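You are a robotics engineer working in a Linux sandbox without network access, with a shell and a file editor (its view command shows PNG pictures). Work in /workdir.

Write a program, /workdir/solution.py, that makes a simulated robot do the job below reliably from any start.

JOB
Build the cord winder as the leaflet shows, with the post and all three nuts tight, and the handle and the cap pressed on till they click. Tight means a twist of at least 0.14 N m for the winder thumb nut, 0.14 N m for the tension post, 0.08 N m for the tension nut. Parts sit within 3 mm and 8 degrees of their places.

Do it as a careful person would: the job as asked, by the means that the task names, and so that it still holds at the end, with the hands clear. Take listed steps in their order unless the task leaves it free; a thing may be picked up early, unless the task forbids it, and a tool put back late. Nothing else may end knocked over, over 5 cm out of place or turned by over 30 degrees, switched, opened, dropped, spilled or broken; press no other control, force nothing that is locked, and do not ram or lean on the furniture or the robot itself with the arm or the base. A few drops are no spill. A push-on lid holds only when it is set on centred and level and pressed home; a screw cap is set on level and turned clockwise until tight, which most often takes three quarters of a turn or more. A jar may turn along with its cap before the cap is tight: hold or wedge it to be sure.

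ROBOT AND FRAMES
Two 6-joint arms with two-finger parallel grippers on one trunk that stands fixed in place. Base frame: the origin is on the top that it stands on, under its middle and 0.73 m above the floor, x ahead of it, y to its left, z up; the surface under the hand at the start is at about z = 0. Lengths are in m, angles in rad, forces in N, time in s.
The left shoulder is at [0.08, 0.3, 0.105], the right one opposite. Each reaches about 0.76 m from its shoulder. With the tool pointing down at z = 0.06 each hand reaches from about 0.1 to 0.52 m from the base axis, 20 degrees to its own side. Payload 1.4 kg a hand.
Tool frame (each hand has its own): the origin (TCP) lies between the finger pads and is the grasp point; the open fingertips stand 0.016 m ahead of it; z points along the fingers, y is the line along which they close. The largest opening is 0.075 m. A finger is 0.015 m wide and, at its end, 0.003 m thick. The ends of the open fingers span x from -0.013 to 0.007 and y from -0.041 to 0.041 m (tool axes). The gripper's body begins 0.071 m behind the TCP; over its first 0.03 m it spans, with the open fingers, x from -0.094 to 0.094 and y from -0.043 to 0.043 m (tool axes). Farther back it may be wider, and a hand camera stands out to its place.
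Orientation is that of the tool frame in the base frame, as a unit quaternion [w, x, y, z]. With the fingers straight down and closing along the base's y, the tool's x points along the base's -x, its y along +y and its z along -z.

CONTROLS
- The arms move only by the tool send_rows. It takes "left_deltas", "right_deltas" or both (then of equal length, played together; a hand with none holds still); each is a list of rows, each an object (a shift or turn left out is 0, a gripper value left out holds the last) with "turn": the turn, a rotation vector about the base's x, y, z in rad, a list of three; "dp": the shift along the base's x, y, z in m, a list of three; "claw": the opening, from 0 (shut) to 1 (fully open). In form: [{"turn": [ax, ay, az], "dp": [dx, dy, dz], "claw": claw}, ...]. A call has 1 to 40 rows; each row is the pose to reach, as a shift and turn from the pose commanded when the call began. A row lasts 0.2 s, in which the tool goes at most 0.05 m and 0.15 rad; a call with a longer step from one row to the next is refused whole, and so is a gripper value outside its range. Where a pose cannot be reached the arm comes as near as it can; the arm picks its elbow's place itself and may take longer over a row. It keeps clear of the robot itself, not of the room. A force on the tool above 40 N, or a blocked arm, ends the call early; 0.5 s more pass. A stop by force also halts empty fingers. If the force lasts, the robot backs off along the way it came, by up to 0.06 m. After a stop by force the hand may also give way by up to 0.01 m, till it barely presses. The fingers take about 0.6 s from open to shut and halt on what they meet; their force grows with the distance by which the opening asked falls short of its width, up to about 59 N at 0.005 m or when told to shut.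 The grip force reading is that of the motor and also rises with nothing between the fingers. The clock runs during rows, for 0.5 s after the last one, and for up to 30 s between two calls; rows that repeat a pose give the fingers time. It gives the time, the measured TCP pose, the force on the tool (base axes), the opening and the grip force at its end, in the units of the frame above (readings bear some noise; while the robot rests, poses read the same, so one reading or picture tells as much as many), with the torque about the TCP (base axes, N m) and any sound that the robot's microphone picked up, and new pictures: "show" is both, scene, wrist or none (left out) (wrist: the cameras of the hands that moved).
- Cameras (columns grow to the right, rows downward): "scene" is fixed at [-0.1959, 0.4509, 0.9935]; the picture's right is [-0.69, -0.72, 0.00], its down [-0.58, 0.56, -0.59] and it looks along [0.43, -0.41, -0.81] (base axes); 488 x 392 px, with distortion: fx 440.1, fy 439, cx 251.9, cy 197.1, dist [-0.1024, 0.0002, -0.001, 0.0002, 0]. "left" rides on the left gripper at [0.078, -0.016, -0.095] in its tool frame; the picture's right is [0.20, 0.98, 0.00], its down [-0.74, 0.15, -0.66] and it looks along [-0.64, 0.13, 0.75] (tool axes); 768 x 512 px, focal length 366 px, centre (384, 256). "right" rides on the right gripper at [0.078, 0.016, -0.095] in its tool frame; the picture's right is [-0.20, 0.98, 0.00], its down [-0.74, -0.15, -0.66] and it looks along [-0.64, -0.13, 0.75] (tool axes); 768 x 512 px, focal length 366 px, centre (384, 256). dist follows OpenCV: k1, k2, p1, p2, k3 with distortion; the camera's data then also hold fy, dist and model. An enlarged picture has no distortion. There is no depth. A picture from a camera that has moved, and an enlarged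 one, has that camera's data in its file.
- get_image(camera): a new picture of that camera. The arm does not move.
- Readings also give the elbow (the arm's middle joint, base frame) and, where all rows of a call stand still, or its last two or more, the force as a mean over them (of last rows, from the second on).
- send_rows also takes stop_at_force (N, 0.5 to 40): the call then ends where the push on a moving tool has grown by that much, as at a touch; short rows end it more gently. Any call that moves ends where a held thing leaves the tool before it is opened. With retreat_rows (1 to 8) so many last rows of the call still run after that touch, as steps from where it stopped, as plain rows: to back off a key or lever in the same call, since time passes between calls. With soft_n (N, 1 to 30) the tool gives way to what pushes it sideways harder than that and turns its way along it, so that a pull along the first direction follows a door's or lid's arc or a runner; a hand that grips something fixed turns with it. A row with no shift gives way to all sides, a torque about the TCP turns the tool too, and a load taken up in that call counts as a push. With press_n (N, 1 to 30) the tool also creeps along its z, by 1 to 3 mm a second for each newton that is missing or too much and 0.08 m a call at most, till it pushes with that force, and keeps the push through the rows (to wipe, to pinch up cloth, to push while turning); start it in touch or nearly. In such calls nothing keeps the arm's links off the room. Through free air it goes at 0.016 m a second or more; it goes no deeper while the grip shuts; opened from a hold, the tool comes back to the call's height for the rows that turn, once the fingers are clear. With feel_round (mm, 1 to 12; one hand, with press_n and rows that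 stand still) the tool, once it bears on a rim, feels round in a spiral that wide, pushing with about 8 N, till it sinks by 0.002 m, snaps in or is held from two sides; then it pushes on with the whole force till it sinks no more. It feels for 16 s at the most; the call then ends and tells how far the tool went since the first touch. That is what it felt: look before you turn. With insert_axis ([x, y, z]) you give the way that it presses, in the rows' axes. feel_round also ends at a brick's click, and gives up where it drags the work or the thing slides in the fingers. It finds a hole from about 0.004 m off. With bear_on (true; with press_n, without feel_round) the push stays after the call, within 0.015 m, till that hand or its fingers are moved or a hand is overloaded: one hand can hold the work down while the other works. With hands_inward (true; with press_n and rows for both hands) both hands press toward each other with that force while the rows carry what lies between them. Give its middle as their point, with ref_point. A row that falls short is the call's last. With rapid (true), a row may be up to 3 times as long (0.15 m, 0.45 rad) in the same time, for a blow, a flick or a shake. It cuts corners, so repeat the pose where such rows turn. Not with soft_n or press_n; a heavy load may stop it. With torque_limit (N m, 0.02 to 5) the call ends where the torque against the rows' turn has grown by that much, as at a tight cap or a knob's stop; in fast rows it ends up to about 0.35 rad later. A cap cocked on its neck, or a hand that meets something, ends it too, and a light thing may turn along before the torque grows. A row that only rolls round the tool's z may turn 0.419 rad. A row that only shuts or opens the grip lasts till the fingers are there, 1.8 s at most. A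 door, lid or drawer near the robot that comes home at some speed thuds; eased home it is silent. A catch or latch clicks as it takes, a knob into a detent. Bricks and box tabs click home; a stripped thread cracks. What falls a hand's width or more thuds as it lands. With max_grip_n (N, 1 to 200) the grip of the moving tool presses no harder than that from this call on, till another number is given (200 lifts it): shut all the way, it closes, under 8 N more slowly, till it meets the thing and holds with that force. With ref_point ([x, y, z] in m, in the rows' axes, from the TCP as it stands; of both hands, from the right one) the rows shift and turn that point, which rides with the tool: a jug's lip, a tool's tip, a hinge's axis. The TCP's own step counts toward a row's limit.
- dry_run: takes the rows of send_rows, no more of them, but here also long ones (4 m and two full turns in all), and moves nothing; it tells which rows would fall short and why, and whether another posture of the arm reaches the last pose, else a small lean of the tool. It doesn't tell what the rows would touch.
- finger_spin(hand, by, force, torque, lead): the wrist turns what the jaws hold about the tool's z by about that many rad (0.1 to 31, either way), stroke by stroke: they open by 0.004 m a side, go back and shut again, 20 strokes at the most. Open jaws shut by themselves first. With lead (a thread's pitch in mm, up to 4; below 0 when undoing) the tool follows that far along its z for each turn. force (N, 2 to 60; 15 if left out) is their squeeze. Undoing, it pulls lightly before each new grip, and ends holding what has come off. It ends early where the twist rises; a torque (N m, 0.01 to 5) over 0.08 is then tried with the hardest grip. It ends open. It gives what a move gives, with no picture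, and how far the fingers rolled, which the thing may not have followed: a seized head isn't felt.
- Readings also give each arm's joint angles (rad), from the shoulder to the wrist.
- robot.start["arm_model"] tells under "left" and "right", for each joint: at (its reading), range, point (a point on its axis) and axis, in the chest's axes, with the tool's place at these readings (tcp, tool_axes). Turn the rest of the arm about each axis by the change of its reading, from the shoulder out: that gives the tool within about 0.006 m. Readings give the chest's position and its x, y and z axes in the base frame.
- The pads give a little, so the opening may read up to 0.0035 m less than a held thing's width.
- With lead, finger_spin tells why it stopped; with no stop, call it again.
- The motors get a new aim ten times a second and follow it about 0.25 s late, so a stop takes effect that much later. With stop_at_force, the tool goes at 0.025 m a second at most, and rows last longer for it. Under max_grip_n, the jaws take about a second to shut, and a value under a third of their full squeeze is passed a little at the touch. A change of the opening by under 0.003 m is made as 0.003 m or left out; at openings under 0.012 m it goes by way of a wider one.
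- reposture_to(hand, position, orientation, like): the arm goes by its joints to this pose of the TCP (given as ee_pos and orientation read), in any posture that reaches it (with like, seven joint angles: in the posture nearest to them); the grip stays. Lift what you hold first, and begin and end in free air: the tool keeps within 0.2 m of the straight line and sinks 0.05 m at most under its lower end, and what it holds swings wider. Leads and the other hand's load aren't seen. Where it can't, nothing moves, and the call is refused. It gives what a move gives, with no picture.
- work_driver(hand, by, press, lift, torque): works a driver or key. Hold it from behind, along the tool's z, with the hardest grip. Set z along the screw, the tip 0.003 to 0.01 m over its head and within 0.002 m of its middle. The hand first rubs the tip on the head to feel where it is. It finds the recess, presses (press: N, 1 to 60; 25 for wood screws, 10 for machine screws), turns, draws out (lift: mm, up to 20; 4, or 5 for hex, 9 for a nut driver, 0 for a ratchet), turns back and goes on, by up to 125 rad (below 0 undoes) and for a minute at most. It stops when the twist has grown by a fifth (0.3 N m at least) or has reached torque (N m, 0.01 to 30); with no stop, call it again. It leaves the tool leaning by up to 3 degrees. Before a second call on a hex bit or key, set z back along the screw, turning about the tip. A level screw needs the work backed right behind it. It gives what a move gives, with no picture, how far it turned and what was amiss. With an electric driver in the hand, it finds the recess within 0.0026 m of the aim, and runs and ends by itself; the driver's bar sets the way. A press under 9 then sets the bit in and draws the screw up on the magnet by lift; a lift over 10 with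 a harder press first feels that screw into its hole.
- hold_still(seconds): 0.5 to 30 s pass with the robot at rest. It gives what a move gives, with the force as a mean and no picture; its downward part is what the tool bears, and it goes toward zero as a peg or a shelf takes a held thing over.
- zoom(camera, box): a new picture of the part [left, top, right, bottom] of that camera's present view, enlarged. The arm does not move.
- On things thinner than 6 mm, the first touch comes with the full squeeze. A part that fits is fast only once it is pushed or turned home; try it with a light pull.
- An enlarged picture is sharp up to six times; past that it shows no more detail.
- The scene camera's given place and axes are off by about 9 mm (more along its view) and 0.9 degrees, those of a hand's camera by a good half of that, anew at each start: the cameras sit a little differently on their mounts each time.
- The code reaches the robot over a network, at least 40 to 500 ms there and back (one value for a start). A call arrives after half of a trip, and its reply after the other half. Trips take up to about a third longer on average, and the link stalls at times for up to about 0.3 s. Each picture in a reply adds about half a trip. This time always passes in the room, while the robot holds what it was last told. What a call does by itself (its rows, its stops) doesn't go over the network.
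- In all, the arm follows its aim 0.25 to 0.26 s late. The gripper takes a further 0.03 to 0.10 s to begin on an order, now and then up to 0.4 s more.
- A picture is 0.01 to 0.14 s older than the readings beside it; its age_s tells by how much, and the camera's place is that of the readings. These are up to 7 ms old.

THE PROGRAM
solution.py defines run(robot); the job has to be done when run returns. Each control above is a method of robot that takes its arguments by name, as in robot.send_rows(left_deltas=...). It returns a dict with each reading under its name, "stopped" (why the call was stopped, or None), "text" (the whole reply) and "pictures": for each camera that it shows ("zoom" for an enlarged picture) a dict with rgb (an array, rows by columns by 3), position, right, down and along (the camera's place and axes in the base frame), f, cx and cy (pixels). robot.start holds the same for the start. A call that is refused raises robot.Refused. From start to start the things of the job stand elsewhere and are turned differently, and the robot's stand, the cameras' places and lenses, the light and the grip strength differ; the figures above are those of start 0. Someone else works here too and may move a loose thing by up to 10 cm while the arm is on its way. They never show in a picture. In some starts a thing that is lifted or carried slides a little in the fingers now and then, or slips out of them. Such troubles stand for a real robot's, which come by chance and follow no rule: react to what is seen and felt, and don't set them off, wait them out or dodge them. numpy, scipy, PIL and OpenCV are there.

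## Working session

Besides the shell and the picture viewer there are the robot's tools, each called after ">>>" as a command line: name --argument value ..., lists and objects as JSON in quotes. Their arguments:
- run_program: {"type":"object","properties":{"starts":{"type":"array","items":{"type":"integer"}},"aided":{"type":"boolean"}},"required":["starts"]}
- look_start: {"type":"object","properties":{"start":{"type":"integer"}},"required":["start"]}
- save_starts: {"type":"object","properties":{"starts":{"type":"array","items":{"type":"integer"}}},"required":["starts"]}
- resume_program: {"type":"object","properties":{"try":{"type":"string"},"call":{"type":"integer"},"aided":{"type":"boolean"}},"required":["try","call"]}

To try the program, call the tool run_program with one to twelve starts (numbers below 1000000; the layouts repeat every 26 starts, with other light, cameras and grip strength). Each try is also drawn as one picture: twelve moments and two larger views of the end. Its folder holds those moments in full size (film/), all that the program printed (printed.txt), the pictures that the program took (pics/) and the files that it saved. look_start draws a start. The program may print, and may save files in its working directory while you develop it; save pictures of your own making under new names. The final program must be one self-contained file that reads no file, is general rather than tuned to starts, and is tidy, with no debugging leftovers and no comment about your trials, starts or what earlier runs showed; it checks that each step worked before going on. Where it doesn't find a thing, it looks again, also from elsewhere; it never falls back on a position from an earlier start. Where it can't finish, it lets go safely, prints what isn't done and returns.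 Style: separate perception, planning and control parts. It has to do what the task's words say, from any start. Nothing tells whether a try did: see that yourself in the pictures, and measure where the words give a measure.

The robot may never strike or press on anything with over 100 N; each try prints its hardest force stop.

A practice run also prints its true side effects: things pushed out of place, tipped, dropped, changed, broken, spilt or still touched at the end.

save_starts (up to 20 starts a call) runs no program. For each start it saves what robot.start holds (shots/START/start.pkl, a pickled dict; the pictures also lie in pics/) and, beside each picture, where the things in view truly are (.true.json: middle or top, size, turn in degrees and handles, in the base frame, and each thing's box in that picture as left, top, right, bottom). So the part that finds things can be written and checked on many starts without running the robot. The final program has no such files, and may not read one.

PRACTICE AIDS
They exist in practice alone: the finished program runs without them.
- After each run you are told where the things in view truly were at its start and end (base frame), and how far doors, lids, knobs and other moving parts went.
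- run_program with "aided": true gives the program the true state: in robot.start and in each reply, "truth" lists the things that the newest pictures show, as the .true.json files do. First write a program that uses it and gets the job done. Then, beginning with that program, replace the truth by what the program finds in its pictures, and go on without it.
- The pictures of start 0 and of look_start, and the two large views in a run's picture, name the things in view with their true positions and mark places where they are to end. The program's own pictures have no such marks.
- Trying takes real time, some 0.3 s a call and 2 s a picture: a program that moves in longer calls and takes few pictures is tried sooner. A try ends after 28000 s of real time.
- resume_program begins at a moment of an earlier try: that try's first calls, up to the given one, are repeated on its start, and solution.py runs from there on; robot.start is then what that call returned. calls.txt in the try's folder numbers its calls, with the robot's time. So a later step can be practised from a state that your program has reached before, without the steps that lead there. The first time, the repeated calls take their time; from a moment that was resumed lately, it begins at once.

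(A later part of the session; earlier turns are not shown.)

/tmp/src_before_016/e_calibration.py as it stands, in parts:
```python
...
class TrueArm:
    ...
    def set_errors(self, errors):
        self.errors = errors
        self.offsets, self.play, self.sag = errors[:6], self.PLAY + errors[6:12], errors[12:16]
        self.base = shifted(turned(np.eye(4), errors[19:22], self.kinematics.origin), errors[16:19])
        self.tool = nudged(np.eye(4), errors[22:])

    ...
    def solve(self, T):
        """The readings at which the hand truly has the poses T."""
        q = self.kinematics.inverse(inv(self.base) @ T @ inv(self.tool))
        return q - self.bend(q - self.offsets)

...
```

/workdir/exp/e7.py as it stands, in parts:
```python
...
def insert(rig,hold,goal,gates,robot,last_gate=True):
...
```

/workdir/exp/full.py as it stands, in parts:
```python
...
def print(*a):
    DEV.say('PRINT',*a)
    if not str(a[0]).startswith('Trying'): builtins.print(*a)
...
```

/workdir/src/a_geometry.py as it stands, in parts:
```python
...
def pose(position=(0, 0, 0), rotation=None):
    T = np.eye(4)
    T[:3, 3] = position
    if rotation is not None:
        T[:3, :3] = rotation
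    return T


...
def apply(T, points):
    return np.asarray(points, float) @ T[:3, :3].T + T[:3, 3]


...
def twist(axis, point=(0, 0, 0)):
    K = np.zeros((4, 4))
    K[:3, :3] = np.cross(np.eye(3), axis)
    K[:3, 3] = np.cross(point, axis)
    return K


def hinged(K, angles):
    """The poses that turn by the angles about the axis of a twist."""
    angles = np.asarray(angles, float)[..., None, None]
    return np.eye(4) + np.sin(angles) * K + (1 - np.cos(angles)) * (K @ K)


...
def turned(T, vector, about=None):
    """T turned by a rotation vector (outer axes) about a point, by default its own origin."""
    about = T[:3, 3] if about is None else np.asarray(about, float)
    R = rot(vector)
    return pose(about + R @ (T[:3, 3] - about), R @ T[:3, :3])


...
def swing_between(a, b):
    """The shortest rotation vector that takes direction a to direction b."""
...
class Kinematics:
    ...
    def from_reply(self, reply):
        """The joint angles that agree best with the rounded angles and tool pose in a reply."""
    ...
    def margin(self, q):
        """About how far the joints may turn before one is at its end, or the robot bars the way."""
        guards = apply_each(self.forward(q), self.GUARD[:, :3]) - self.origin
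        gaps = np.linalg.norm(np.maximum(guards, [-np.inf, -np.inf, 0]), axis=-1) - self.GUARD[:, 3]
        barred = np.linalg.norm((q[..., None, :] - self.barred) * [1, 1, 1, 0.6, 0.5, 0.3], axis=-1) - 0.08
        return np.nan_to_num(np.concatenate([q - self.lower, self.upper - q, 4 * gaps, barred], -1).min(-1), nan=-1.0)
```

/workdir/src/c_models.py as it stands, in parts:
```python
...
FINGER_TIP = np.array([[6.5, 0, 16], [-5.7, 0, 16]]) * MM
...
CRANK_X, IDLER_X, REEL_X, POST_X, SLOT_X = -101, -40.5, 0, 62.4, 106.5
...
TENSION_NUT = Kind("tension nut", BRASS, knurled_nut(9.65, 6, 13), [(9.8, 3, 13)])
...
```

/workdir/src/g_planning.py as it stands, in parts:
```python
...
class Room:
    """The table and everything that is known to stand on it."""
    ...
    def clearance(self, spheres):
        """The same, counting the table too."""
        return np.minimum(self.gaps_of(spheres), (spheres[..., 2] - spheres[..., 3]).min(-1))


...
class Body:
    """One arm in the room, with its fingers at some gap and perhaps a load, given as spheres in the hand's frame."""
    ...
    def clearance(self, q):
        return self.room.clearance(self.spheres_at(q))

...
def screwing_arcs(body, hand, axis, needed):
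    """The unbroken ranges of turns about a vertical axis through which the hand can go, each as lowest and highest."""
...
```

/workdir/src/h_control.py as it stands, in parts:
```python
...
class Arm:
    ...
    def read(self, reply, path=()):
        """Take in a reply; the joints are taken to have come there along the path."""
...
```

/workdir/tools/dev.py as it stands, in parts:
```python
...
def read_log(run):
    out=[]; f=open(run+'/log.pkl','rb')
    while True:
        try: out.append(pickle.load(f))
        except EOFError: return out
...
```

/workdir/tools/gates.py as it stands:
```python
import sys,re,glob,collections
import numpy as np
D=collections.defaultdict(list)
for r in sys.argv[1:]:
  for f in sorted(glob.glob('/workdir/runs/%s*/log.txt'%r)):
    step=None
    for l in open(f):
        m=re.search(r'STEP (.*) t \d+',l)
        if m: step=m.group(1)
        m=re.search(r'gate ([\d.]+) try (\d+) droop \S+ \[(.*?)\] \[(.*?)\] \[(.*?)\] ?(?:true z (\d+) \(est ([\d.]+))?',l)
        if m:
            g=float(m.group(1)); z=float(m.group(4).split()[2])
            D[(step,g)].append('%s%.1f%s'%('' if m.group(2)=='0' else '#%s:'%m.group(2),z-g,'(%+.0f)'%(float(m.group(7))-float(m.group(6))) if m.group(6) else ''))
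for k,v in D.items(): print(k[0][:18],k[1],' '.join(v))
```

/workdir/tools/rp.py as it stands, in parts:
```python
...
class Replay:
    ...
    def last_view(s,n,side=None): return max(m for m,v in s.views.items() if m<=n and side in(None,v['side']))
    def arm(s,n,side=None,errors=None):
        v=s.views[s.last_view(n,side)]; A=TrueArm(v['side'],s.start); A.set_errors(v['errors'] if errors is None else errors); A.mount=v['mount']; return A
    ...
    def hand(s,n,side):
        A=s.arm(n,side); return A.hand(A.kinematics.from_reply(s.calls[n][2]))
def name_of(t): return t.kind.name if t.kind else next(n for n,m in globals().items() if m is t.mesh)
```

```bash
cd /workdir && sed -n '7,137p' src/e_calibration.py; python - <<'E'
import sys; sys.path.insert(0,'/workdir/tools')
import dev
for run,n in (('017_start29',290),('017_start35',676)):
    r=[r for m,name,kw,r,t in dev.read_log('/workdir/runs/'+run) if m==n and name=='send_rows'][0]
    print({k:v for k,v in r.items() if 'reach' in k})
E
grep "board sup" runs/017_start36/log.txt | cut -c1-120 | awk '$4>0.3' | head -20
```

```text
class TrueArm:
    """The true hand and camera of one arm for given readings.

    Its errors: six joint offsets, six amounts of play, four of sag, a step of the base and a step of the hand."""

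    PLAY = np.array([3.3, 1.2, 1.2, 1.2, 1.2, 1.2]) * 1e-3
    SPREAD = np.r_[[1.8 * DEG] * 6, [1.2e-3] * 6, [0.5 * DEG] * 4,
                   [3 * MM] * 3, [0.7 * DEG] * 3, [2.5 * MM] * 3, [0.8 * DEG] * 3]

    def __init__(self, side, start):
        self.side, self.kinematics = side, Kinematics(side, start)
        read_hand = self.kinematics.forward(self.kinematics.from_reply(start))
        self.mount = self.read_mount = inv(read_hand) @ Picture(start["pictures"][side]).read_pose
        self.set_errors(np.zeros(len(self.SPREAD)))

    def set_errors(self, errors):
        self.errors = errors
        self.offsets, self.play, self.sag = errors[:6], self.PLAY + errors[6:12], errors[12:16]
        self.base = shifted(turned(np.eye(4), errors[19:22], self.kinematics.origin), errors[16:19])
        self.tool = nudged(np.eye(4), errors[22:])

    @staticmethod
    def loads(q):
        """Rough shares of the arm's weight on the shoulder, elbow, pitch and swing joints."""
        fore = q[..., 1] + q[..., 2]
        return np.stack([np.sin(q[..., 1]) + np.cos(fore) - 1, np.cos(fore) - 1,
                         np.sin(fore + q[..., 3]), np.sin(q[..., 4])], -1)

    def bend(self, q, lag=0.0):
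        """True less read joint angles; lag tells, from -1 to 1, at which end of its play each joint is."""
        bend = np.zeros(q.shape) + self.offsets + self.play * lag
        bend[..., 1:5] += self.sag * self.loads(q)
        return bend

    def links(self, q, lag=0.0):
        return self.base @ self.kinematics.links(q + self.bend(q, lag))

    def hand(self, q, lag=0.0):
        return self.links(q, lag)[..., 5, :, :] @ self.kinematics.TOOL @ self.tool

    def camera(self, q, lag=0.0):
        return self.hand(q, lag) @ self.mount

    def solve(self, T):
        """The readings at which the hand truly has the poses T."""
        q = self.kinematics.inverse(inv(self.base) @ T @ inv(self.tool))
        return q - self.bend(q - self.offsets)

    def sensitivity(self, q, lag, point):
        """The step of a point that rides with the hand for a change of each error; the first six are the joints'."""
        joints = self.kinematics.jacobian(q + self.bend(q, lag), apply(inv(self.base), point))
        joints = np.kron(np.eye(2), self.base[:3, :3]) @ joints
        hand = self.hand(q, lag)
        return np.hstack([joints, joints * lag, joints[:, 1:5] * self.loads(q), carry(point - self.kinematics.origin),
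                          carry(point - hand[:3, 3]) @ np.kron(np.eye(2), hand[:3, :3])])


class Calibration:
    """Both arms' errors and the plate's place, from sightings of the plate and of things that lie level."""

    JOINT_NOISE, STEP_NOISE = 1.2e-3, spread_of(0.25 * MM, 1e-3)

    def __init__(self, start):
        self.arms = {side: TrueArm(side, start) for side in ("right", "left")}
        count = len(TrueArm.SPREAD)
        self.slots = {side: slice(3 + i * count, 3 + (i + 1) * count) for i, side in enumerate(self.arms)}
        self.firmness = np.diag(np.r_[1.0, 1.0, 1.0, TrueArm.SPREAD, TrueArm.SPREAD] ** -2.0)
        self.state, self.covariance = np.zeros(3 + 2 * count), np.linalg.inv(self.firmness)
        self.mean, self.plate, self.sightings, self.anchored = self.state.copy(), None, [], False

    def add(self, view, fit, level=None):
        """Take in a sighting: of the plate, or of a thing whose frame lies level at that height."""
        if self.plate is None:
            first = view.camera @ fit.pose
            self.mean[:3] = self.state[:3] = *first[:2, 3], azimuth(first[:3, 0])
        self.sightings.append((view.side, view.q, view.lag, fit, level))
        for _ in range(2):
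            self.improve()
        if self.anchored:
            self.anchor()

    def anchor(self):
        """Fix the plate's place, so that the world's frame stays as it is, and sum up the sightings so far."""
        self.firmness = np.linalg.inv(self.covariance)
        self.firmness[:3, :3] += np.eye(3) * (not self.anchored) * 1e10
        self.covariance, self.mean = np.linalg.inv(self.firmness), self.state.copy()
        self.sightings, self.anchored = [], True

    def improve(self):
        normal, pull = self.firmness.copy(), self.firmness @ (self.mean - self.state)
        for side, q, lag, fit, level in self.sightings:
            camera = self.arms[side].camera(q, lag)
            seen = camera @ fit.pose
            place = upright(*self.state[:2], 0, self.state[2]) if level is None else upright(*seen[:2, 3], level, azimuth(seen[:3, 0]))
            J, noise = self.linearised(side, q, lag, seen[:3, 3])
            information = in_axes(camera[:3, :3], fit.information)
            weight = np.linalg.solve(np.eye(6) + information @ noise, information)
            if level is not None:
                free = weight[:, [0, 1, 5]]
                weight = weight - free @ np.linalg.solve(free[[0, 1, 5]] + np.eye(3), free.T)
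                J[:, :3] = 0
            miss = difference(seen, place)
            if self.plate is not None:
                leeway = np.linalg.solve(np.eye(6) + weight @ J @ self.covariance @ J.T, weight)
                weight = weight / (1 + miss @ leeway @ miss / 30)
            normal += J.T @ weight @ J
            pull -= J.T @ weight @ miss
        self.covariance = np.linalg.inv(normal)
        self.state = self.state + self.covariance @ pull
        self.plate = upright(*self.state[:2], 0, self.state[2])
        for side, arm in self.arms.items():
            arm.set_errors(self.state[self.slots[side]])

    def linearised(self, side, q, lag, point):
        """How a point seen by a hand moves against the plate with the state, and what no state explains."""
        J = np.zeros((6, len(self.state)))
        J[:, self.slots[side]] = sensitivity = self.arms[side].sensitivity(q, lag, point)
        J[:, :3] = -carry(point - [*self.state[:2], 0])[:, [0, 1, 5]]
        return J, sensitivity[:, :6] @ sensitivity[:, :6].T * self.JOINT_NOISE ** 2 + self.STEP_NOISE

    def gain(self, side, q):
        """How much a sighting of the plate at these readings would tell."""
        J, noise = self.linearised(side, q, 0.0, self.plate[:3, 3])
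        return np.linalg.slogdet(np.eye(6) + np.linalg.solve(noise + spread_of(0.5 * MM, 0.2 * DEG), J @ self.covariance @ J.T))[1]

    def doubt(self, view, point):
        """The covariance, in the camera's axes, of the pose in which a thing at the point will be seen."""
        J, noise = self.linearised(view.side, view.q, view.lag, point)
        return in_axes(view.camera[:3, :3].T, J @ self.covariance @ J.T + noise)


{'right hand out of reach, approached as far as the arm can': "row 3 (row 3: the arm would meet the robot's body; short by 0.004 m and 0.0 rad)"}
{'right hand out of reach, approached as far as the arm can': "row 10 (row 10: the arm would meet the robot's body; short by 0.002 m and 0.052 rad)"}
  98   board sup 0.34 vis 0.36 [-2.1 -6.1 10.9 -0.3 -0.6 -0.3]
 136   board sup 0.44 vis 0.15 [ 1.2  1.2 -0.2  0.1  0.2 -0. ]
 227   board sup 0.36 vis 0.78 [-0.5  1.6 -4.1  0.2 -0.4  0.1]
 311   board sup 0.88 vis 0.24 [ 1.1  1.   1.2 -0.3 -0.  -0.1]
 342   board sup 0.67 vis 0.29 [ 3.1  0.2 -3.3 -0.   0.   0.1]
 513   board sup 0.51 vis 0.09 [ 4.8  2.8 -1.7  0.7  0.1  0.8]
 537   board sup 0.57 vis 0.09 [ 6.2  1.  -1.5  0.5  0.   0.6]
 551   board sup 0.57 vis 0.07 [ 5.   0.7 -1.9  0.5 -0.   0.6]
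 565   board sup 0.54 vis 0.07 [ 5.4  0.8 -0.7  0.5 -0.2  0.6]
 635   board sup 0.46 vis 0.10 [ 2.2  4.6 -2.5  0.6  0.3  0.6]
 649   board sup 0.47 vis 0.10 [ 2.1  4.4 -2.7  0.7  0.3  0.6]
 665   board sup 0.56 vis 0.07 [ 5.4 -0.2 -0.6  0.3 -0.2  0.4]
```

```bash
cd /workdir && cat > /tmp/t.py <<'E'
exec(open('/workdir/tools/rp.py').read())
np.set_printoptions(precision=2)
for run,n in (('017_start27',907),('017_start28',655),('017_start33',523),('017_start37',552),('016_start3',778),('017_start36',466),('017_start30',1102)):
    R=Replay(run); m=max(k for k in R.calls if k<=n and R.calls[k][0]=='send_rows'); r=R.calls[m][2]
    A=R.arm(n); K=A.kinematics; q=K.from_reply(r)
    print(run,R.calls[n][0],A.side,q,'bend %.2f'%(q[2]+1.33),'lim',np.minimum(q-K.lower,K.upper-q).min(),np.minimum(q-K.lower,K.upper-q).argmin(),A.hand(q)[:3,3])
E
python /tmp/t.py; F='riddle\| search \|stroke\|twist \|board sup\|colour'; awk '$1>=925 && $1<=1000 || $1>1080 && $1<1125' runs/017_start30/log.txt | grep -v "$F" | cut -c1-130; awk '$1>=84 && $1<=92' runs/017_start36/log.txt | grep -v "$F" | cut -c1-130;  awk '$1>=93 && $1<=104' runs/017_start37/log.txt | grep -v "$F" | cut -c1-130
```

```text
017_start27 zoom right [ 0.27  1.03 -0.86 -0.89  0.    0.05] bend 0.47 lim 0.6739910556853692 2 [ 0.66 -0.14  0.05]
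017_start28 send_rows right [ 0.54  0.53 -0.35 -0.15 -0.01 -0.28] bend 0.98 lim 0.11502900230078983 3 [ 0.37 -0.1   0.11]
017_start33 send_rows right [ 0.23  1.02 -0.96 -0.38  0.01  0.09] bend 0.37 lim 0.3470746041288798 3 [ 0.56 -0.19  0.04]
017_start37 zoom right [-0.15  1.02 -0.84 -0.88  0.13  0.04] bend 0.49 lim 0.698318880206055 2 [ 0.67 -0.39  0.05]
016_start3 send_rows right [-0.01  1.01 -0.89 -0.25  0.26  1.04] bend 0.44 lim 0.21972143842388508 3 [ 0.57 -0.29  0.03]
017_start36 zoom right [ 0.17  0.95 -0.81 -0.9  -0.07 -0.16] bend 0.52 lim 0.7294337051945847 2 [ 0.65 -0.21  0.06]
017_start30 send_rows right [ 0.85  0.52 -0.25 -0.26  0.14 -1.85] bend 1.08 lim 0.20936772033904427 5 [0.28 0.07 0.09]
 925  check sup 0.18 vis 0.94 [ 0.   1.2  8.5 -0.8  0.4 14.2]
 928  check sup 0.15 vis 0.92 [ 0.5  0.1  9.  -0.1 -0.4  1.9]
 931  check sup 0.14 vis 0.92 [ 0.4  0.   9.  -0.2 -0.1  2.5]
 935   found cord guide [311.6  27.2  27. ] tilt 78 sup 0.76 vis 1.00 [0.85 0.98 0.  ] rest
 938  inspect cord guide right [311.6  27.2  27. ] 91/z12/0.71/1.00 91/z12/0.70/0.96 90/z13/0.68/0.92 90/z13/0.67/0.91 102/z12/0.4
 938  plan inf None 
 938 PRINT Trying again, as the cord guide cannot be taken as it lies
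 944  inspect cord guide right [312.3  28.7  20.5] 89/z14/0.69/1.00 89/z14/0.68/0.96 93/z11/0.72/0.69 92/z11/0.70/0.68 90/z14/0.38
 944  plan 8.5 ('right', 56) 
 947   refit sup 0.82 [-1.7 -1.2  0.1] doubt 1.5 err 2.4
 950   touch below 1.5 1.4 [0.9 0.1 2.4]
 952   closed gap 17.1 of 18.1 [-0.9  0.3  1.3] [-2.5 -1.1  0.6]
 956   load sup 0.69 [-0.1 -0.3  1.5  1.3 -1.3  0.8]
 956   hover lean 55 gap 17.1 [ 0.17  0.2   0.19 -0.04 -0.14  0.1 ] true z 53 (est 52.8) tilt 2 yaw -90
 962   gate 12.0 try 0 droop 2.1 [-0.1 -0.3 17. ] [ 1.3  1.3 10.7] [-0.9  0.8  2.5] true z 41 (est 41.5) tilt 1 yaw -88
 967   gate 12.0 try 1 droop 3.3 [ 0.5  0.1 16.3] [ 1.8  1.5 11.3] [-0.3 -0.2  2.2] true z 42 (est 42.1) tilt 1 yaw -88
 971   gate 12.0 try 2 droop 3.3 [ 0.4  0.1 16.7] [ 1.5  0.7 11. ] [-1.3 -0.5  2.3] true z 42 (est 41.8) tilt 1 yaw -88
 975   gate 12.0 try 3 droop 3.5 [ 0.2  0.3 16.3] [ 2.4  1.2 11.8] [1.  0.9 2.3] true z 42 (est 42.6) tilt 1 yaw -88
 982   gate 12.0 try 4 droop 2.4 [-0.9 -0.8 15.2] [ 1.2  2.6 10.9] [0.6 0.9 1.2] true z 42 (est 41.7) tilt 1 yaw -88
 988   gate 12.0 try 5 droop 3.6 [-0.1 -0.  17.2] [ 0.4  0.9 10.6] [ 0.9 -0.9  3.9] true z 41 (est 41.4) tilt 1 yaw -88
 992   load sup 0.76 [-0.04  0.14  0.18 -0.77 -0.48 -0.49]
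 992   hover lean 55 gap 17.1 [ 0.   -0.03 -0.16 -0.03 -0.13  0.03] true z 50 (est 50.1) tilt 1 yaw -88
 998   gate 12.0 try 0 droop 1.1 [-0.1 -0.1 15.6] [ 2.   1.8 11.5] [ 0.2 -0.4  1.7] true z 42 (est 41.9) tilt 0 yaw -89
1082  inspect tension nut right [ 132.  -172.7   10.2] 1/z-0/0.79/1.00 179/z4/0.50/0.48 36/z8/0.50/0.29 72/z0/0.48/0.28 35/z2/0.44
1082  plan 3.7 ('right', 8) 
1085   refit sup 0.74 [-0.3  0.5 -1. ] doubt 1.3 err 3.4
1088   touch below 3.0 1.7 [-2.9  1.7  9.8]
1091   closed gap 18.6 of 19.6 [-0.1 -1.1 -0.5] [0.9 0.1 0.4]
1096   load sup 0.58 [-0.4 -0.2  1.2  0.   0.3  0.7]
1096   hover lean 8 gap 18.6 [-0.61  0.47  0.62  0.04 -0.04 -0.03] true z 92 (est 91.1) tilt 1 yaw -11
1101   gate 11.1 try 0 droop 1.2 [ 0.1 -0.2 12.5] [ 0.8 -0.5  5.6] [2.1 0.8 4.2] true z 79 (est 78.7) tilt 0 yaw -11
1102 PRINT Trying again, as there is no room to turn the tension nut
1110  check sup 0.64 vis 0.96 [ 0.2 -0.4  4.5  0.6  0.1  1.3]
1116   closed gap 18.9 of 19.6 [ 1.4 -0.7 -0.3] [ 1.2 -0.6  0.9]
1124   arc [ -0.  237.8]
  84   found reel pinion [-70.1 165.   34.8] tilt 0 sup 0.68 vis 1.00 [0.7 1.  0. ] rest
  84 surveyed; missing [] 16 cpu 87
  84 STEP reel pinion t 242 cpu 87
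  88  inspect reel pinion left [-70.1 165.   34.8] 0/z-0/0.68/1.00 99/z0/0.24/-0.25 99/z-0/0.19/-0.38 180/z0/0.18/-0.40 99/z0/0.06
  88  plan 3.7 ('right', 24) 
  89 PRINT Trying again, as there is no free way for the right arm
  95   found thumb nut [ 312.8 -185.    11.2] tilt 24 sup 0.54 vis 1.00 [0.9 1.  0. ] rest
  95 surveyed; missing [] 16 cpu 91
  95 STEP reel pinion t 270 cpu 91
  98  inspect reel pinion right [-32.4 144.3  34.7] 0/z0/0.68/1.00 99/z0/0.21/-0.31 87/z6/0.22/-0.36 180/z0/0.11/-0.55 99/z0/0.12/
  98  plan 4.0 ('right', 24) 
  98 PRINT Trying again, as there is no free way for the right arm
 104  inspect reel pinion right [-33.1 144.1  34.9] 0/z2/0.70/1.00 90/z8/0.21/-0.45 180/z-0/0.14/-0.53 99/z0/0.15/-0.56 99/z0/0.14
 104  plan 4.2 ('left', 32) 
```

```bash
cd /workdir && F='riddle\| search \|stroke\|twist \|board sup\|colour'; sed -n '/STEP cord guide/,/ 925 /p' runs/017_start30/log.txt | grep -v "$F" | cut -c1-130 | head -20; awk '$1>=1000 && $1<=1080' runs/017_start30/log.txt | grep -v "$F" | cut -c1-130 | tail -12; python tools/gates.py 017 | grep -i "guide\|disc\|spring\|post" | sed 's/([+-][0-9])//g'| cut -c1-420; grep -h "keyed" runs/01[67]*/log.txt | cut -c1-100; grep -n "GUIDE" src/c_models.py | head; sed -n '/^PLATE = /,/^BOARD_TOP/p' src/c_models.py
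```

```text
 901 STEP cord guide t 1804 cpu 172
 904  inspect cord guide right [ 382.  -211.6   40.9] 0/z12/0.95/1.00 0/z12/0.95/0.99 0/z12/0.95/0.99 90/z12/0.25/-0.11 89/z12/0.2
 904  plan 2.7 ('right', 8) 
 907   refit sup 0.89 [ 2.3 -1.1 -0.9] doubt 1.5 err 2.5
 909   touch below 26.2 None [ 0.3 -0.7  0.6]
 910   closed gap 7.8 of 8.0 [ 0.68 -0.33 -0.66] [-0.5  0.6  0.7]
 914   load sup 0.84 [-4.2 -1.8  6.6  1.1 -6.7  7.4]
 914   hover lean 1 gap 7.8 [ 0.16  0.24 -0.44  0.05 -0.2   0.11] true z 54 (est 46.7) tilt 0 yaw -90
 919   gate 12.0 try 0 droop 0.0 [ 0.9 -0.5 16.8] [ 0.4 -0.9  4.3] [-2.1 -2.  -0.3] true z 42 (est 34.5) tilt 7 yaw -83
 925  check sup 0.18 vis 0.94 [ 0.   1.2  8.5 -0.8  0.4 14.2]
1033   gate 12.0 try 0 droop -1.0 [ 0.3 -0.  13.5] [ 0.9  2.1 10.7] [-0.2 -0.9  2.7] true z 41 (est 41.3) tilt 0 yaw -89
1040   gate 12.0 try 1 droop 3.8 [-3.1 -1.7 15.9] [ 0.9  1.5 10.9] [-0.2 -0.2  2.2] true z 41 (est 41.5) tilt 0 yaw -89
1046   gate 12.0 try 2 droop 3.8 [ 0.2 -0.2 15.8] [ 3.2  1.8 12.1] [-0.8 -1.1  1.8] true z 42 (est 42.6) tilt 1 yaw -89
1049   gate 12.0 try 3 droop 2.8 [ 0.2  0.3 16. ] [ 1.8  1.7 11.1] [ 0.3 -0.3  2.6] true z 42 (est 41.7) tilt 0 yaw -89
1054   gate 12.0 try 4 droop 4.2 [ 0.   0.3 16.1] [ 1.5  2.5 12.2] [-0.1 -0.3  2.1] true z 42 (est 42.8) tilt 1 yaw -89
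1060   gate 12.0 try 5 droop 3.7 [ 0.3  0.2 16. ] [ 1.2  1.4 10.6] [ 0.6 -0.2  1.8] true z 41 (est 41.2) tilt 0 yaw -89
1064   load sup 0.71 [ 0.14 -0.03 -0.26  0.24  0.02  0.03]
1064   hover lean 55 gap 17.1 [ 0.21 -0.08  0.08 -0.   -0.04 -0.05] true z 50 (est 49.6) tilt 1 yaw -89
1067   gate 12.0 try 0 droop 0.9 [-0.2 -0.  16.6] [ 1.8  1.9 11.5] [-0.1  0.9  2. ] true z 42 (est 42.2) tilt 0 yaw -89
1073   gate 12.0 try 1 droop 3.1 [-0.1 -0.  15.6] [0.2 1.7 8.9] [-0.5 -0.1  0.9] true z 40 (est 39.6) tilt 0 yaw -89
1079  check sup 0.93 vis 0.76 [ 0.8  1.  -0.5 -1.4  0.2 -7.8]
1079 STEP tension nut t 2080 cpu 249
tension post 8.4 -4.2 -1.7 #1:-2.0 #2:-1.9 #3:-1.8 #4:-1.9 #5:-5.6 -0.4 #1:-1.3 #2:-0.2 #3:-0.4 #4:-4.3 -0.3 #1:-0.4 #2:-0.4 #3:-0.1 #4:-4.0 -1.4 #1:-1.3 #2:-1.4 #3:-4.3 -4.0 -3.7
lower tension disc 25.6 -6.5 -9.0 -5.5 -5.7 -1.0 #1:-6.9 -6.3 -5.8
upper tension disc 24.6 -0.6 #1:-6.7 -5.2 -6.6 -6.2 -6.1 -7.1 -6.5
tension spring 23.6 -5.8 -9.1 -5.0 0.5 #1:-5.1 -7.6 -6.5 -5.2
cord guide 12.0 -1.3 #1:-6.5 -5.2 -5.6 -7.7 -1.3 #1:-0.7 #2:-1.0 #3:-0.2 #4:-1.1 #5:-1.4 -0.5 #1:-1.5 #2:-1.5 #3:0.0 #4:-1.8 #5:-1.2 -1.3 #1:-1.1 #2:0.1 #3:-0.9 #4:0.2 #5:-1.4 -0.5 #1:-3.1 -5.8 -5.8 -6.2
 410   keyed flats 15 flange 15 true z 43 (est 42.8) tilt 1 yaw 135 pinion [45.0]
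 432   keyed flats 45 flange 45 true z 45 (est 45.4) tilt 1 yaw 164 pinion [44.0]
 498   keyed flats 33 flange 33 true z 46 (est 45.2) tilt 1 yaw -147 pinion [31.0]
 420   keyed flats 3 flange 2 true z 44 (est 44.7) tilt 1 yaw -55 pinion [3.0]
 428   keyed flats 11 flange 11 true z 44 (est 44.3) tilt 0 yaw -168 pinion [14.0]
 459   keyed flats 52 flange 51 true z 43 (est 43.2) tilt 1 yaw -128 pinion [50.0]
 480   keyed flats 55 flange 56 true z 43 (est 44.2) tilt 1 yaw -6 pinion [54.0]
 477   keyed flats 56 flange 56 true z 42 (est 42.2) tilt 1 yaw -65 pinion [27.0]
 506   keyed flats 26 flange 27 true z 45 (est 44.7) tilt 0 yaw -93 pinion [27.0]
 523   keyed flats 5 flange 5 true z 45 (est 44.3) tilt 0 yaw 124 pinion [43.0]
 551   keyed flats 35 flange 35 true z 45 (est 43.0) tilt 0 yaw 155 pinion [47.0]
 577   keyed flats 15 flange 15 true z 47 (est 45.9) tilt 0 yaw 134 pinion [40.0]
 600   keyed flats 45 flange 45 true z 42 (est 43.3) tilt 1 yaw 163 pinion [48.0]
 492   keyed flats 17 flange 17 true z 42 (est 42.2) tilt 0 yaw 137 pinion [48.0]
 513   keyed flats 47 flange 47 true z 46 (est 45.4) tilt 0 yaw 108 pinion [49.0]
 491   keyed flats 53 flange 54 true z 44 (est 43.4) tilt 1 yaw 56 pinion [56.0]
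180:GUIDE = Kind("cord guide", GREEN, Mesh(on_end(prism(stadium(12, 48.2, 9.05), -3.88, 3.88)),
184:       TENSION_NUT, GUIDE]
188:           (GUIDE, pose(np.array([74, 75, 12.5]) * MM)), (POST, pose(np.array([*BOARD_HOLE[:2], BOARD_HOLE[2] - 8.1]) * MM))]
PLATE = Mesh(prism(PLATE_OUTLINE, 0, PLATE_TOP),
             cylinder(3.3, 13, 14.02, 16, (POST_X, 0)),
             box(SLOT_X - 2.95, SLOT_X + 2.95, -6.45, 6.45, 13, 14.02),
             *[cylinder(4.8, 13, 18.4, 16, (x, y)) for x in (-147, 115.6) for y in (-36.1, 36.1)],
             *spindle(CRANK_X, 15, 55, 64), *spindle(IDLER_X, 10, 35, 42.4), *spindle(REEL_X, 9, 87, 96.4))
LETTERING = box(28, 100, -42, -28, 13, 14.02)

BOARD_TOP, BOARD_HOLE = 12, (67.5, 12.8, 22)
```

```bash
cd /workdir && cat > /tmp/t.py <<'E'
exec(open('/workdir/tools/rp.py').read())
np.set_printoptions(precision=1)
R=Replay('017_start30'); A=R.arm(1102,'right'); K=A.kinematics
for n in (1102,1116):
  things=[t for t in R.things(n) if t.kind is not TENSION_NUT]; plate=R.views[R.last_view(n)]['plate']
  hand=R.hand(n,'right'); hand=turned(hand,swing_between(hand[:3,2],-EZ))
  for d in ([0,0,0],[-.6,.5,.6],[1,0,0],[0,-1,-1]):
    axis=apply(plate,np.array([POST_X,0,66])*MM)+np.array(d)*MM; hand[:3,3]=axis+(TENSION_NUT.waists[0,1]+2*MM+FINGER_TIP[0,2])*EZ
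    body=Body(A,Room(things),19.6*MM+7*MM)
    turns=np.arange(-0.3,4.6,0.25); q=A.solve(hinged(twist(EZ,axis),turns)@hand)
    print(n,d,np.array(screwing_arcs(body,hand,axis,MM)).round(2).tolist()); 
  print(body.clearance(q)*1e3,K.margin(q).round(2).tolist())
  for t in things:
      c=Body(A,Room([t]),26.6*MM).clearance(q).min()
      if c<6*MM: print(name_of(t),t.middle*1e3,c*1e3)
E
python /tmp/t.py; sed -n '42,61p' src/c_models.py
```

```text
1102 [0, 0, 0] [[-6.3, -5.8], [-2.65, -2.25], [-0.05, 0.45], [3.6, 4.05], [6.25, 6.25]]
1102 [-0.6, 0.5, 0.6] [[-6.3, -5.85], [-2.65, -2.25], [-0.05, 0.45], [3.65, 4.05], [6.25, 6.25]]
1102 [1, 0, 0] [[-6.3, -5.85], [-2.65, -2.25], [-0.05, 0.45], [3.6, 4.05], [6.25, 6.25]]
1102 [0, -1, -1] [[-6.3, -5.75], [-2.7, -2.25], [-0.05, 0.5], [3.55, 4.05], [6.25, 6.25]]
[9.6 9.4 9.2 9.1 9.  9.  9.  9.1 7.2 6.1 7.4 9.7 9.7 8.2 6.3 6.7 9.1 9.  9.  9. ] [-0.15, 0.11, 0.13, 0.09, 0.05, 0.01, -0.03, -0.07, -0.1, -0.12, -0.12, -0.09, -0.06, -0.02, 0.03, 0.07, 0.1, 0.14, -0.06, -0.33]
1116 [0, 0, 0] [[-3.65, -3.25], [-1.05, -0.55], [2.6, 3.05], [5.25, 5.75]]
1116 [-0.6, 0.5, 0.6] [[-3.65, -3.25], [-1.05, -0.55], [2.65, 3.05], [5.25, 5.75]]
1116 [1, 0, 0] [[-3.65, -3.25], [-1.05, -0.55], [2.65, 3.05], [5.25, 5.75]]
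1116 [0, -1, -1] [[-3.7, -3.25], [-1.05, -0.5], [2.55, 3.05], [5.25, 5.8]]
[9.  9.  9.  9.1 7.2 6.1 7.4 9.7 9.7 8.2 6.3 6.7 9.1 9.  9.  9.  9.1 9.2 9.4 9.6] [0.05, 0.01, -0.03, -0.07, -0.1, -0.12, -0.12, -0.09, -0.06, -0.02, 0.03, 0.07, 0.1, 0.14, -0.06, -0.33, -0.6, -0.88, -1.01, -0.73]
def hand_spheres(gap):
    """Spheres (x, y, z, radius) that fill the hand, with a margin that grows away from the fingertips."""
    spheres = []
    for z in (14.5, 11.5, 7.5, 2, -5, -13, -22, -32, -43, -54):
        inner, back = np.interp(z, [-61.4, 16], [4.2, 0]), np.interp(z, [-61.4, 16], [-77.5, -5.6])
        radius = (np.interp(z, [-50, -11, 16], [24.5, 7.8, 3.0]) - inner) / 2
        first, last = back + 1.2 * radius, 6.5 - radius
        spheres += [(x, sign * (gap / MM / 2 + inner + radius), z, radius + 0.04 * (14.5 - z)) for sign in (1, -1)
                    for x in np.linspace(first, last, int((last - first) / max(1.4 * radius, 4)) + 2)]
    spheres += [(x, sign * (gap / MM / 2 + y), -42 + 0.42 * (x + 56), 7)
                for x, y, sign in lattice(np.linspace(-56, -88, 5), [7, 18], [1, -1])]
    width = max(gap / MM / 2 + 37, 48) - 10
    spheres += [(x, y, -70, 14) for x, y in lattice(np.linspace(-80, 0, 6), np.linspace(-width, width, 7))]
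    spheres += [(x, y, -95, 26) for x, y in lattice([-72, -44, -14], [-30, 0, 30])]
    spheres += [(x, y, -102, 22) for x, y in lattice([30, 60, 88], [-14, 14])]
    spheres += [(-44, 0, z, 38) for z in (-125, -166)]
    return np.array(spheres) * MM


# Spheres that fill the upper arm, the forearm and the wrist at zero angles, by the number of their link.
```

```bash
cd /workdir && for r in runs/01[467]_*; do echo -n "${r#runs/} "; grep -h "  arc" $r/log.txt | sed 's/.*arc \[//; s/\]//' | awk '{printf "%d ", $2-$1}'; echo; done | awk 'NF>1' | paste - - ; cat > /tmp/t.py <<'E'
exec(open('/workdir/tools/rp.py').read())
R=Replay('017_start30'); A=R.arm(1102,'right'); K=A.kinematics; print(K.lower,K.upper.round(3).tolist(), A.offsets/DEG)
A.set_errors(A.errors*0)
for z in (76,87,108):
  print('z',z)
  for r in (0.2,0.25,0.3,0.35,0.4,0.45):
    hand=pose(K.origin*[1,1,0]+[r,0,z*MM],np.diag([-1.,1,-1])); turns=np.arange(-2.0,2.01,0.5)
    q=A.solve(hinged(twist(EZ,hand[:3,3]),turns)@hand); print(r,(K.upper[3]-q[:,3]).round(2).tolist())
E
python /tmp/t.py
```

```text
014_start0 237 240 77 	014_start1 237 237 126 234 
014_start2 163 237 123 	014_start7 234 237 123 237 
014_start8 237 237 143 	014_start9 237 240 80 
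016_start3 240 237 143 	016_start8 240 237 140 234 
017_start26 120 240 80 243 	017_start27 166 237 126 237 
017_start28 163 234 123 234 	017_start30 192 240 148 237 
017_start33 169 234 126 237 	017_start35 237 
017_start36 166 	017_start37 174 237 117 237 
017_start38 134 240 106 240 	
[-2.6 -1.5 -1.5 -3.1 -1.5 -2.1] [3.019, 2.059, 1.484, -0.035, 1.536, 2.059] [ 1.4  0.7  0.  -3.8  0.  -2.2]
z 76
0.2 [0.36, 0.39, 0.4, 0.41, 0.41, 0.41, 0.4, 0.39, 0.36]
0.25 [0.41, 0.42, 0.42, 0.41, 0.41, 0.41, 0.42, 0.42, 0.41]
0.3 [0.41, 0.4, 0.39, 0.38, 0.37, 0.38, 0.39, 0.4, 0.41]
0.35 [0.38, 0.36, 0.33, 0.3, 0.29, 0.3, 0.33, 0.36, 0.38]
0.4 [0.31, 0.27, 0.22, 0.18, 0.16, 0.18, 0.22, 0.27, 0.31]
0.45 [0.2, 0.12, 0.01, nan, nan, nan, 0.01, 0.12, 0.2]
z 87
0.2 [0.32, 0.34, 0.36, 0.36, 0.37, 0.36, 0.36, 0.34, 0.32]
0.25 [0.36, 0.37, 0.37, 0.37, 0.37, 0.37, 0.37, 0.37, 0.36]
0.3 [0.37, 0.36, 0.35, 0.33, 0.33, 0.33, 0.35, 0.36, 0.37]
0.35 [0.34, 0.31, 0.29, 0.26, 0.25, 0.26, 0.29, 0.31, 0.34]
0.4 [0.27, 0.23, 0.18, 0.13, 0.12, 0.13, 0.18, 0.23, 0.27]
0.45 [0.15, 0.07, -0.05, nan, nan, nan, -0.05, 0.07, 0.15]
z 108
0.2 [0.23, 0.26, 0.27, 0.28, 0.28, 0.28, 0.27, 0.26, 0.23]
0.25 [0.28, 0.29, 0.29, 0.28, 0.28, 0.28, 0.29, 0.29, 0.28]
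0.3 [0.29, 0.28, 0.27, 0.25, 0.25, 0.25, 0.27, 0.28, 0.29]
0.35 [0.26, 0.23, 0.2, 0.18, 0.17, 0.18, 0.2, 0.23, 0.26]
0.4 [0.19, 0.14, 0.09, 0.04, 0.02, 0.04, 0.09, 0.14, 0.19]
0.45 [0.06, -0.04, nan, nan, nan, nan, nan, -0.04, 0.06]
```

```bash
cd /workdir && sed -n '69,112p;168,306p' src/f_finding.py
```

```text
def find_plate(view):
    """The plate's fit in a view whose pose may be off by some degrees, or None."""
    spread = in_axes(view.camera[:3, :3].T, spread_of(20 * MM, 4 * DEG))
    middle = pose([-PLATE.centre[0], 0, 0])
    places = outline_search([view], box_sides(142.7, 47.9), [0, 0, -1], PLATE_TOP * MM, np.arange(0, 180, 4) * DEG, 2)
    fits = [fit_in_view(view, PLATE, place @ upright(0, 0, 0, turn) @ middle, spread, (16, 12, 8, 5, 3, 2, 2), count=600)
            for score, place in places for turn in (0, np.pi) if score > 0.2]
    return max((fit for fit in fits if fit.support > 0.55 and fit.visible > 0.5),
               key=lambda fit: fit.support * fit.visible, default=None)


def sight_plate(calibration, view, others=()):
    """Improve the calibration with the plate's edges in a view. Tells whether they were found."""
    plate = calibration.plate
    doubt = None if plate is None else calibration.doubt(view, plate[:3, 3])
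    if doubt is None or np.trace(doubt[:3, :3]) > (9 * MM) ** 2:
        fit = find_plate(view)
        if fit is not None and plate is not None:
            miss = difference(fit.pose, inv(view.camera) @ plate)
            fit = fit if miss @ np.linalg.solve(doubt + spread_of(4 * MM, DEG), miss) < 40 else None
    else:
        pixels = 3 * np.sqrt(np.trace(doubt[:2, :2])) * view.picture.f / np.linalg.norm(plate[:3, 3] - view.camera[:3, 3])
        reaches = np.geomspace(np.clip(pixels, 5, 18), 2, 5)
        fit = fit_in_view(view, PLATE, plate, 9 * doubt, reaches, others=others, count=800)
    if fit is None or fit.support < 0.5 or fit.visible < 0.15:
        return False
    calibration.add(view, fit)
    return True


def find_board(views):
    """The board's pose, or None."""
    best, most = None, 0.0
    for score, place in outline_search(views, box_sides(92.3, 112.7), [0, 1, 1], BOARD_TOP * MM, np.arange(0, 180, 4) * DEG, 3):
        for view in sorted(views, key=lambda view: np.linalg.norm(view.pixels(place[:3, 3]) - view.picture.centre))[:3]:
            spread = in_axes(view.camera[:3, :3].T, spread_of([10 * MM, 10 * MM, 3 * MM], [0.5 * DEG, 0.5 * DEG, 4 * DEG]))
            fits = [fit_in_view(view, BOARD, place @ upright(0, 0, 0, turn), spread, (12, 8, 5, 3, 2, 2), count=600)
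                    for turn in (0, np.pi)]
            fit = max(fits, key=lambda fit: fit.support)
            if score > 0.15 and fit.support > 0.4 and fit.visible > 0.6 and fit.support * fit.visible > most:
                best, most = view.camera @ fit.pose, fit.support * fit.visible
    return None if best is None else upright(*best[:2, 3], 0, azimuth(best[:3, 0]))


def level_under(things, point):
    """The height of the plate or the board at a point, or else of the table."""
    for mesh, top in ((PLATE, PLATE_TOP), (BOARD, BOARD_TOP)):
        for thing in things:
            if thing.mesh is mesh and mesh.distance(apply(inv(thing.pose), [[*point[:2], 5 * MM]]))[0] < 0:
                return top * MM
    return 0.0


def ground_of(part, things):
    """The height of what a part lies on; under a disc on its peg that is the board."""
    bottom = part.kind.bottom(part.pose)
    return max(min(level_under(things, part.middle), bottom), bottom - 10 * MM)


def holders_near(things, kind, point, radius):
    """The poses in which the board's holders near a point keep a part of a kind."""
    poses = [thing.pose @ T for thing in things if thing.mesh is BOARD for held, T in HOLDERS if held is kind]
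    return [T for T in poses if np.linalg.norm((T[:3, 3] - point)[:2]) < radius]


def along_sight(view, T, point, rise):
    """T moved along the line of sight through a point till it lies higher by rise."""
    sight = point - view.camera[:3, 3]
    return shifted(T, sight * rise / min(sight[2], -0.02))


def resting_guesses(view, kind, point, things):
    """For each way to rest, the poses that a part could have with its middle on the line of sight through a point."""
    for rest in kind.rests:
        T = shifted(rest, point - apply(rest, kind.mesh.centre))
        raised = along_sight(view, T, point, BOARD_TOP * MM - kind.bottom(T))
        T = along_sight(view, T, point, level_under(things, apply(raised, kind.mesh.centre)) - kind.bottom(T))
        yield hinged(twist(EZ, apply(T, kind.mesh.centre)), turns_to_try(kind, T)) @ T
    for T in holders_near(things, kind, point, 20 * MM):
        yield [T]


def leaning_guesses(view, kind, point, things):
    """The same for a part that is propped up by something else."""
    for tilt in np.array([16, 32, 48, 70, 110, 132, 148, 164][:4 if kind.reversible else 8]) * DEG:
        T = pose(rotation=rot(tilt * EX))
        T = shifted(T, point - apply(T, kind.mesh.centre))
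        T = along_sight(view, T, point, level_under(things, point) - kind.bottom(T))
        yield hinged(twist(EZ, apply(T, kind.mesh.centre)), full_circle(int(8 + 16 * np.sin(tilt)))) @ T


def at_rest(view, kind, T, things):
    """The resting pose that is next to T as the view sees it, or None."""
    down, middle = -T[2, :3], apply(T, kind.mesh.centre)
    holders = [H for H in holders_near(things, kind, middle, 7 * MM) if H[:3, 2] @ T[:3, 2] > 0.9]
    rest = holders[0] if holders else min(kind.rests, key=lambda rest: kind.apart(down, -rest[2, :3]))
    if kind.apart(down, -rest[2, :3]) > 10 * DEG:
        return None
    face = -rest[2, :3]
    if not kind.sides:
        face = np.r_[unit(down[:2]) * np.linalg.norm(face[:2]), abs(face[2]) * np.sign(down[2]) if kind.reversible else face[2]]
    T = turned(T, swing_between(T[:3, :3] @ face, -EZ), middle)
    raised = along_sight(view, T, middle, BOARD_TOP * MM - kind.bottom(T))
    levels = [kind.bottom(rest)] if holders else [level_under(things, p) for p in (apply(raised, kind.mesh.centre), middle)]
    level = min(levels, key=lambda level: abs(level - kind.bottom(T)))
    return along_sight(view, T, middle, level - kind.bottom(T))


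def sunk(kind, T, things):
    """How deep a part would be in the table, the plate or the board."""
    skin = apply(T, kind.skin[:, :3])
    fixtures = [thing for thing in things if thing.mesh in (PLATE, BOARD)]
    return -min([kind.bottom(T)] + [thing.mesh.distance(apply(inv(thing.pose), skin)).min() for thing in fixtures])


def bore_contrast(picture, kind, T):
    """How uneven the end that faces the camera looks, and how squarely it faces it."""
    facing = -T[:3, 2] @ unit(T[:3, 3])
    spots = np.vstack([ring(radius, (facing > 0) * kind.height / MM, 16) for radius in (1, 2.2, 3.4, 5, 6)]) * MM
    lightness = np.log(sample(cv2.GaussianBlur(picture.rgb, (0, 0), 2), picture.project(apply(T, spots))).sum(-1) + 15.0)
    plane = np.c_[spots[:, :2], np.ones(len(spots))]
    return np.std(lightness - plane @ np.linalg.lstsq(plane, lightness, rcond=None)[0]), facing


def fit_part(view, picture, kind, T, things):
    """Fit a part near a pose in the world, resting on level ground unless the picture says otherwise."""
    back, R = inv(view.camera), view.camera[:3, :3].T
    others = hiding(view, things, apply(T, kind.mesh.centre), kind.mesh.size)
    fit = fit_closely(picture, kind.mesh, back @ T, back @ T, spread_of(8 * MM, 12 * DEG), others)
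    fit.evidence -= 0.15 * abs(fit.evidence)
    found = view.camera @ fit.pose
    rest, depth = at_rest(view, kind, found, things), sunk(kind, found, things)
    sunken = depth > 2 * MM
    if rest is None and not sunken:
        return fit
    leeway = 12 * DEG if rest is None else 0.6 * DEG
    rest = along_sight(view, found, apply(found, kind.mesh.centre), depth) if rest is None else rest
    spread = in_axes(R, spread_of([5 * MM, 5 * MM, 0.5 * MM], [leeway, leeway, 10 * DEG]))
    level = fit_closely(picture, kind.mesh, back @ rest, back @ rest, spread, others)
    level.evidence -= abs(level.evidence) * np.clip((abs(kind.bottom(view.camera @ level.pose) - kind.bottom(rest)) - 2 * MM) / (6 * MM), 0, 1)
    return level if sunken or level.evidence > fit.evidence else fit


def search_part(view, picture, kind, point, radius, things, guesses=resting_guesses):
    """The fits of a part within a radius of a point, the best first."""
    back, mesh = inv(view.camera), kind.mesh
    window = picture.around(mesh, apply(back, point), radius, mesh.pitches[0])
    others = hiding(view, things, point, mesh.size)
    pixels = int(radius * window.f / apply(back, point)[2])
    found = []
    for group in guesses(view, kind, point, things):
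        slid = sorted((slide_search(window, mesh, back @ T, pixels, others) for T in group), key=lambda item: -item[0])
        rivals = [item for item in slid if item[1][:3, 2] @ slid[0][1][:3, 2] < 0]
        found += slid[:1 + (len(slid) > 8)] + rivals[:1]
    found.sort(key=lambda item: -item[0])
    fits = [fit_part(view, picture, kind, view.camera @ T, things) for score, T in found[:6] if score >= 0.6 * found[0][0]]
    for fit in fits if kind.blind else ():
        contrast, facing = bore_contrast(picture, kind, fit.pose)
        if abs(facing) > 0.2 and (contrast > 0.06) != (facing < 0):
            fit.evidence -= 0.6 * abs(fit.evidence)
    return sorted(fits, key=lambda fit: -fit.evidence)


def refit_part(view, picture, part, radius, things, doubt):
    """Fit a part that should be within a radius of where it was, turned much as it was, and as high within a doubt."""
    back, mesh, R = inv(view.camera), part.mesh, view.camera[:3, :3].T
    window = picture.around(mesh, apply(back, part.middle), radius, mesh.pitches[0])
    pixels, others = int(radius * window.f / apply(back, part.middle)[2]), hiding(view, things, part.middle, mesh.size)
    fits = []
    for rise in (0, -2 * doubt, 2 * doubt):
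        T = along_sight(view, part.pose, part.middle, rise)
        slid = slide_search(window, mesh, back @ T, pixels, others)[1]
        T = turned(slid, swing_between(slid[:3, 2], R @ T[:3, 2]), apply(slid, mesh.centre))
        fits.append(fit_closely(picture, mesh, T, T, in_axes(R, spread_of(6 * MM, [1.5 * DEG, 1.5 * DEG, 8 * DEG])), others))
    fit = max(fits, key=lambda fit: fit.support)
    found = view.camera @ fit.pose
    middle = apply(found, mesh.centre)
    error = np.linalg.norm(fit.pose[:3, 3]) * 0.2 * MM / max(part.kind.waists[:, 0].max(), 0.5 * mesh.size)
    DEV.say('  refit sup %.2f' % fit.support, (middle - part.middle) * 1e3, 'doubt %.1f err %.1f' % (doubt * 1e3, error * 1e3))  #DEV
    fit.pose = back @ along_sight(view, found, middle, (part.middle - middle)[2] * error ** 2 / (error ** 2 + doubt ** 2))
    return fit
```

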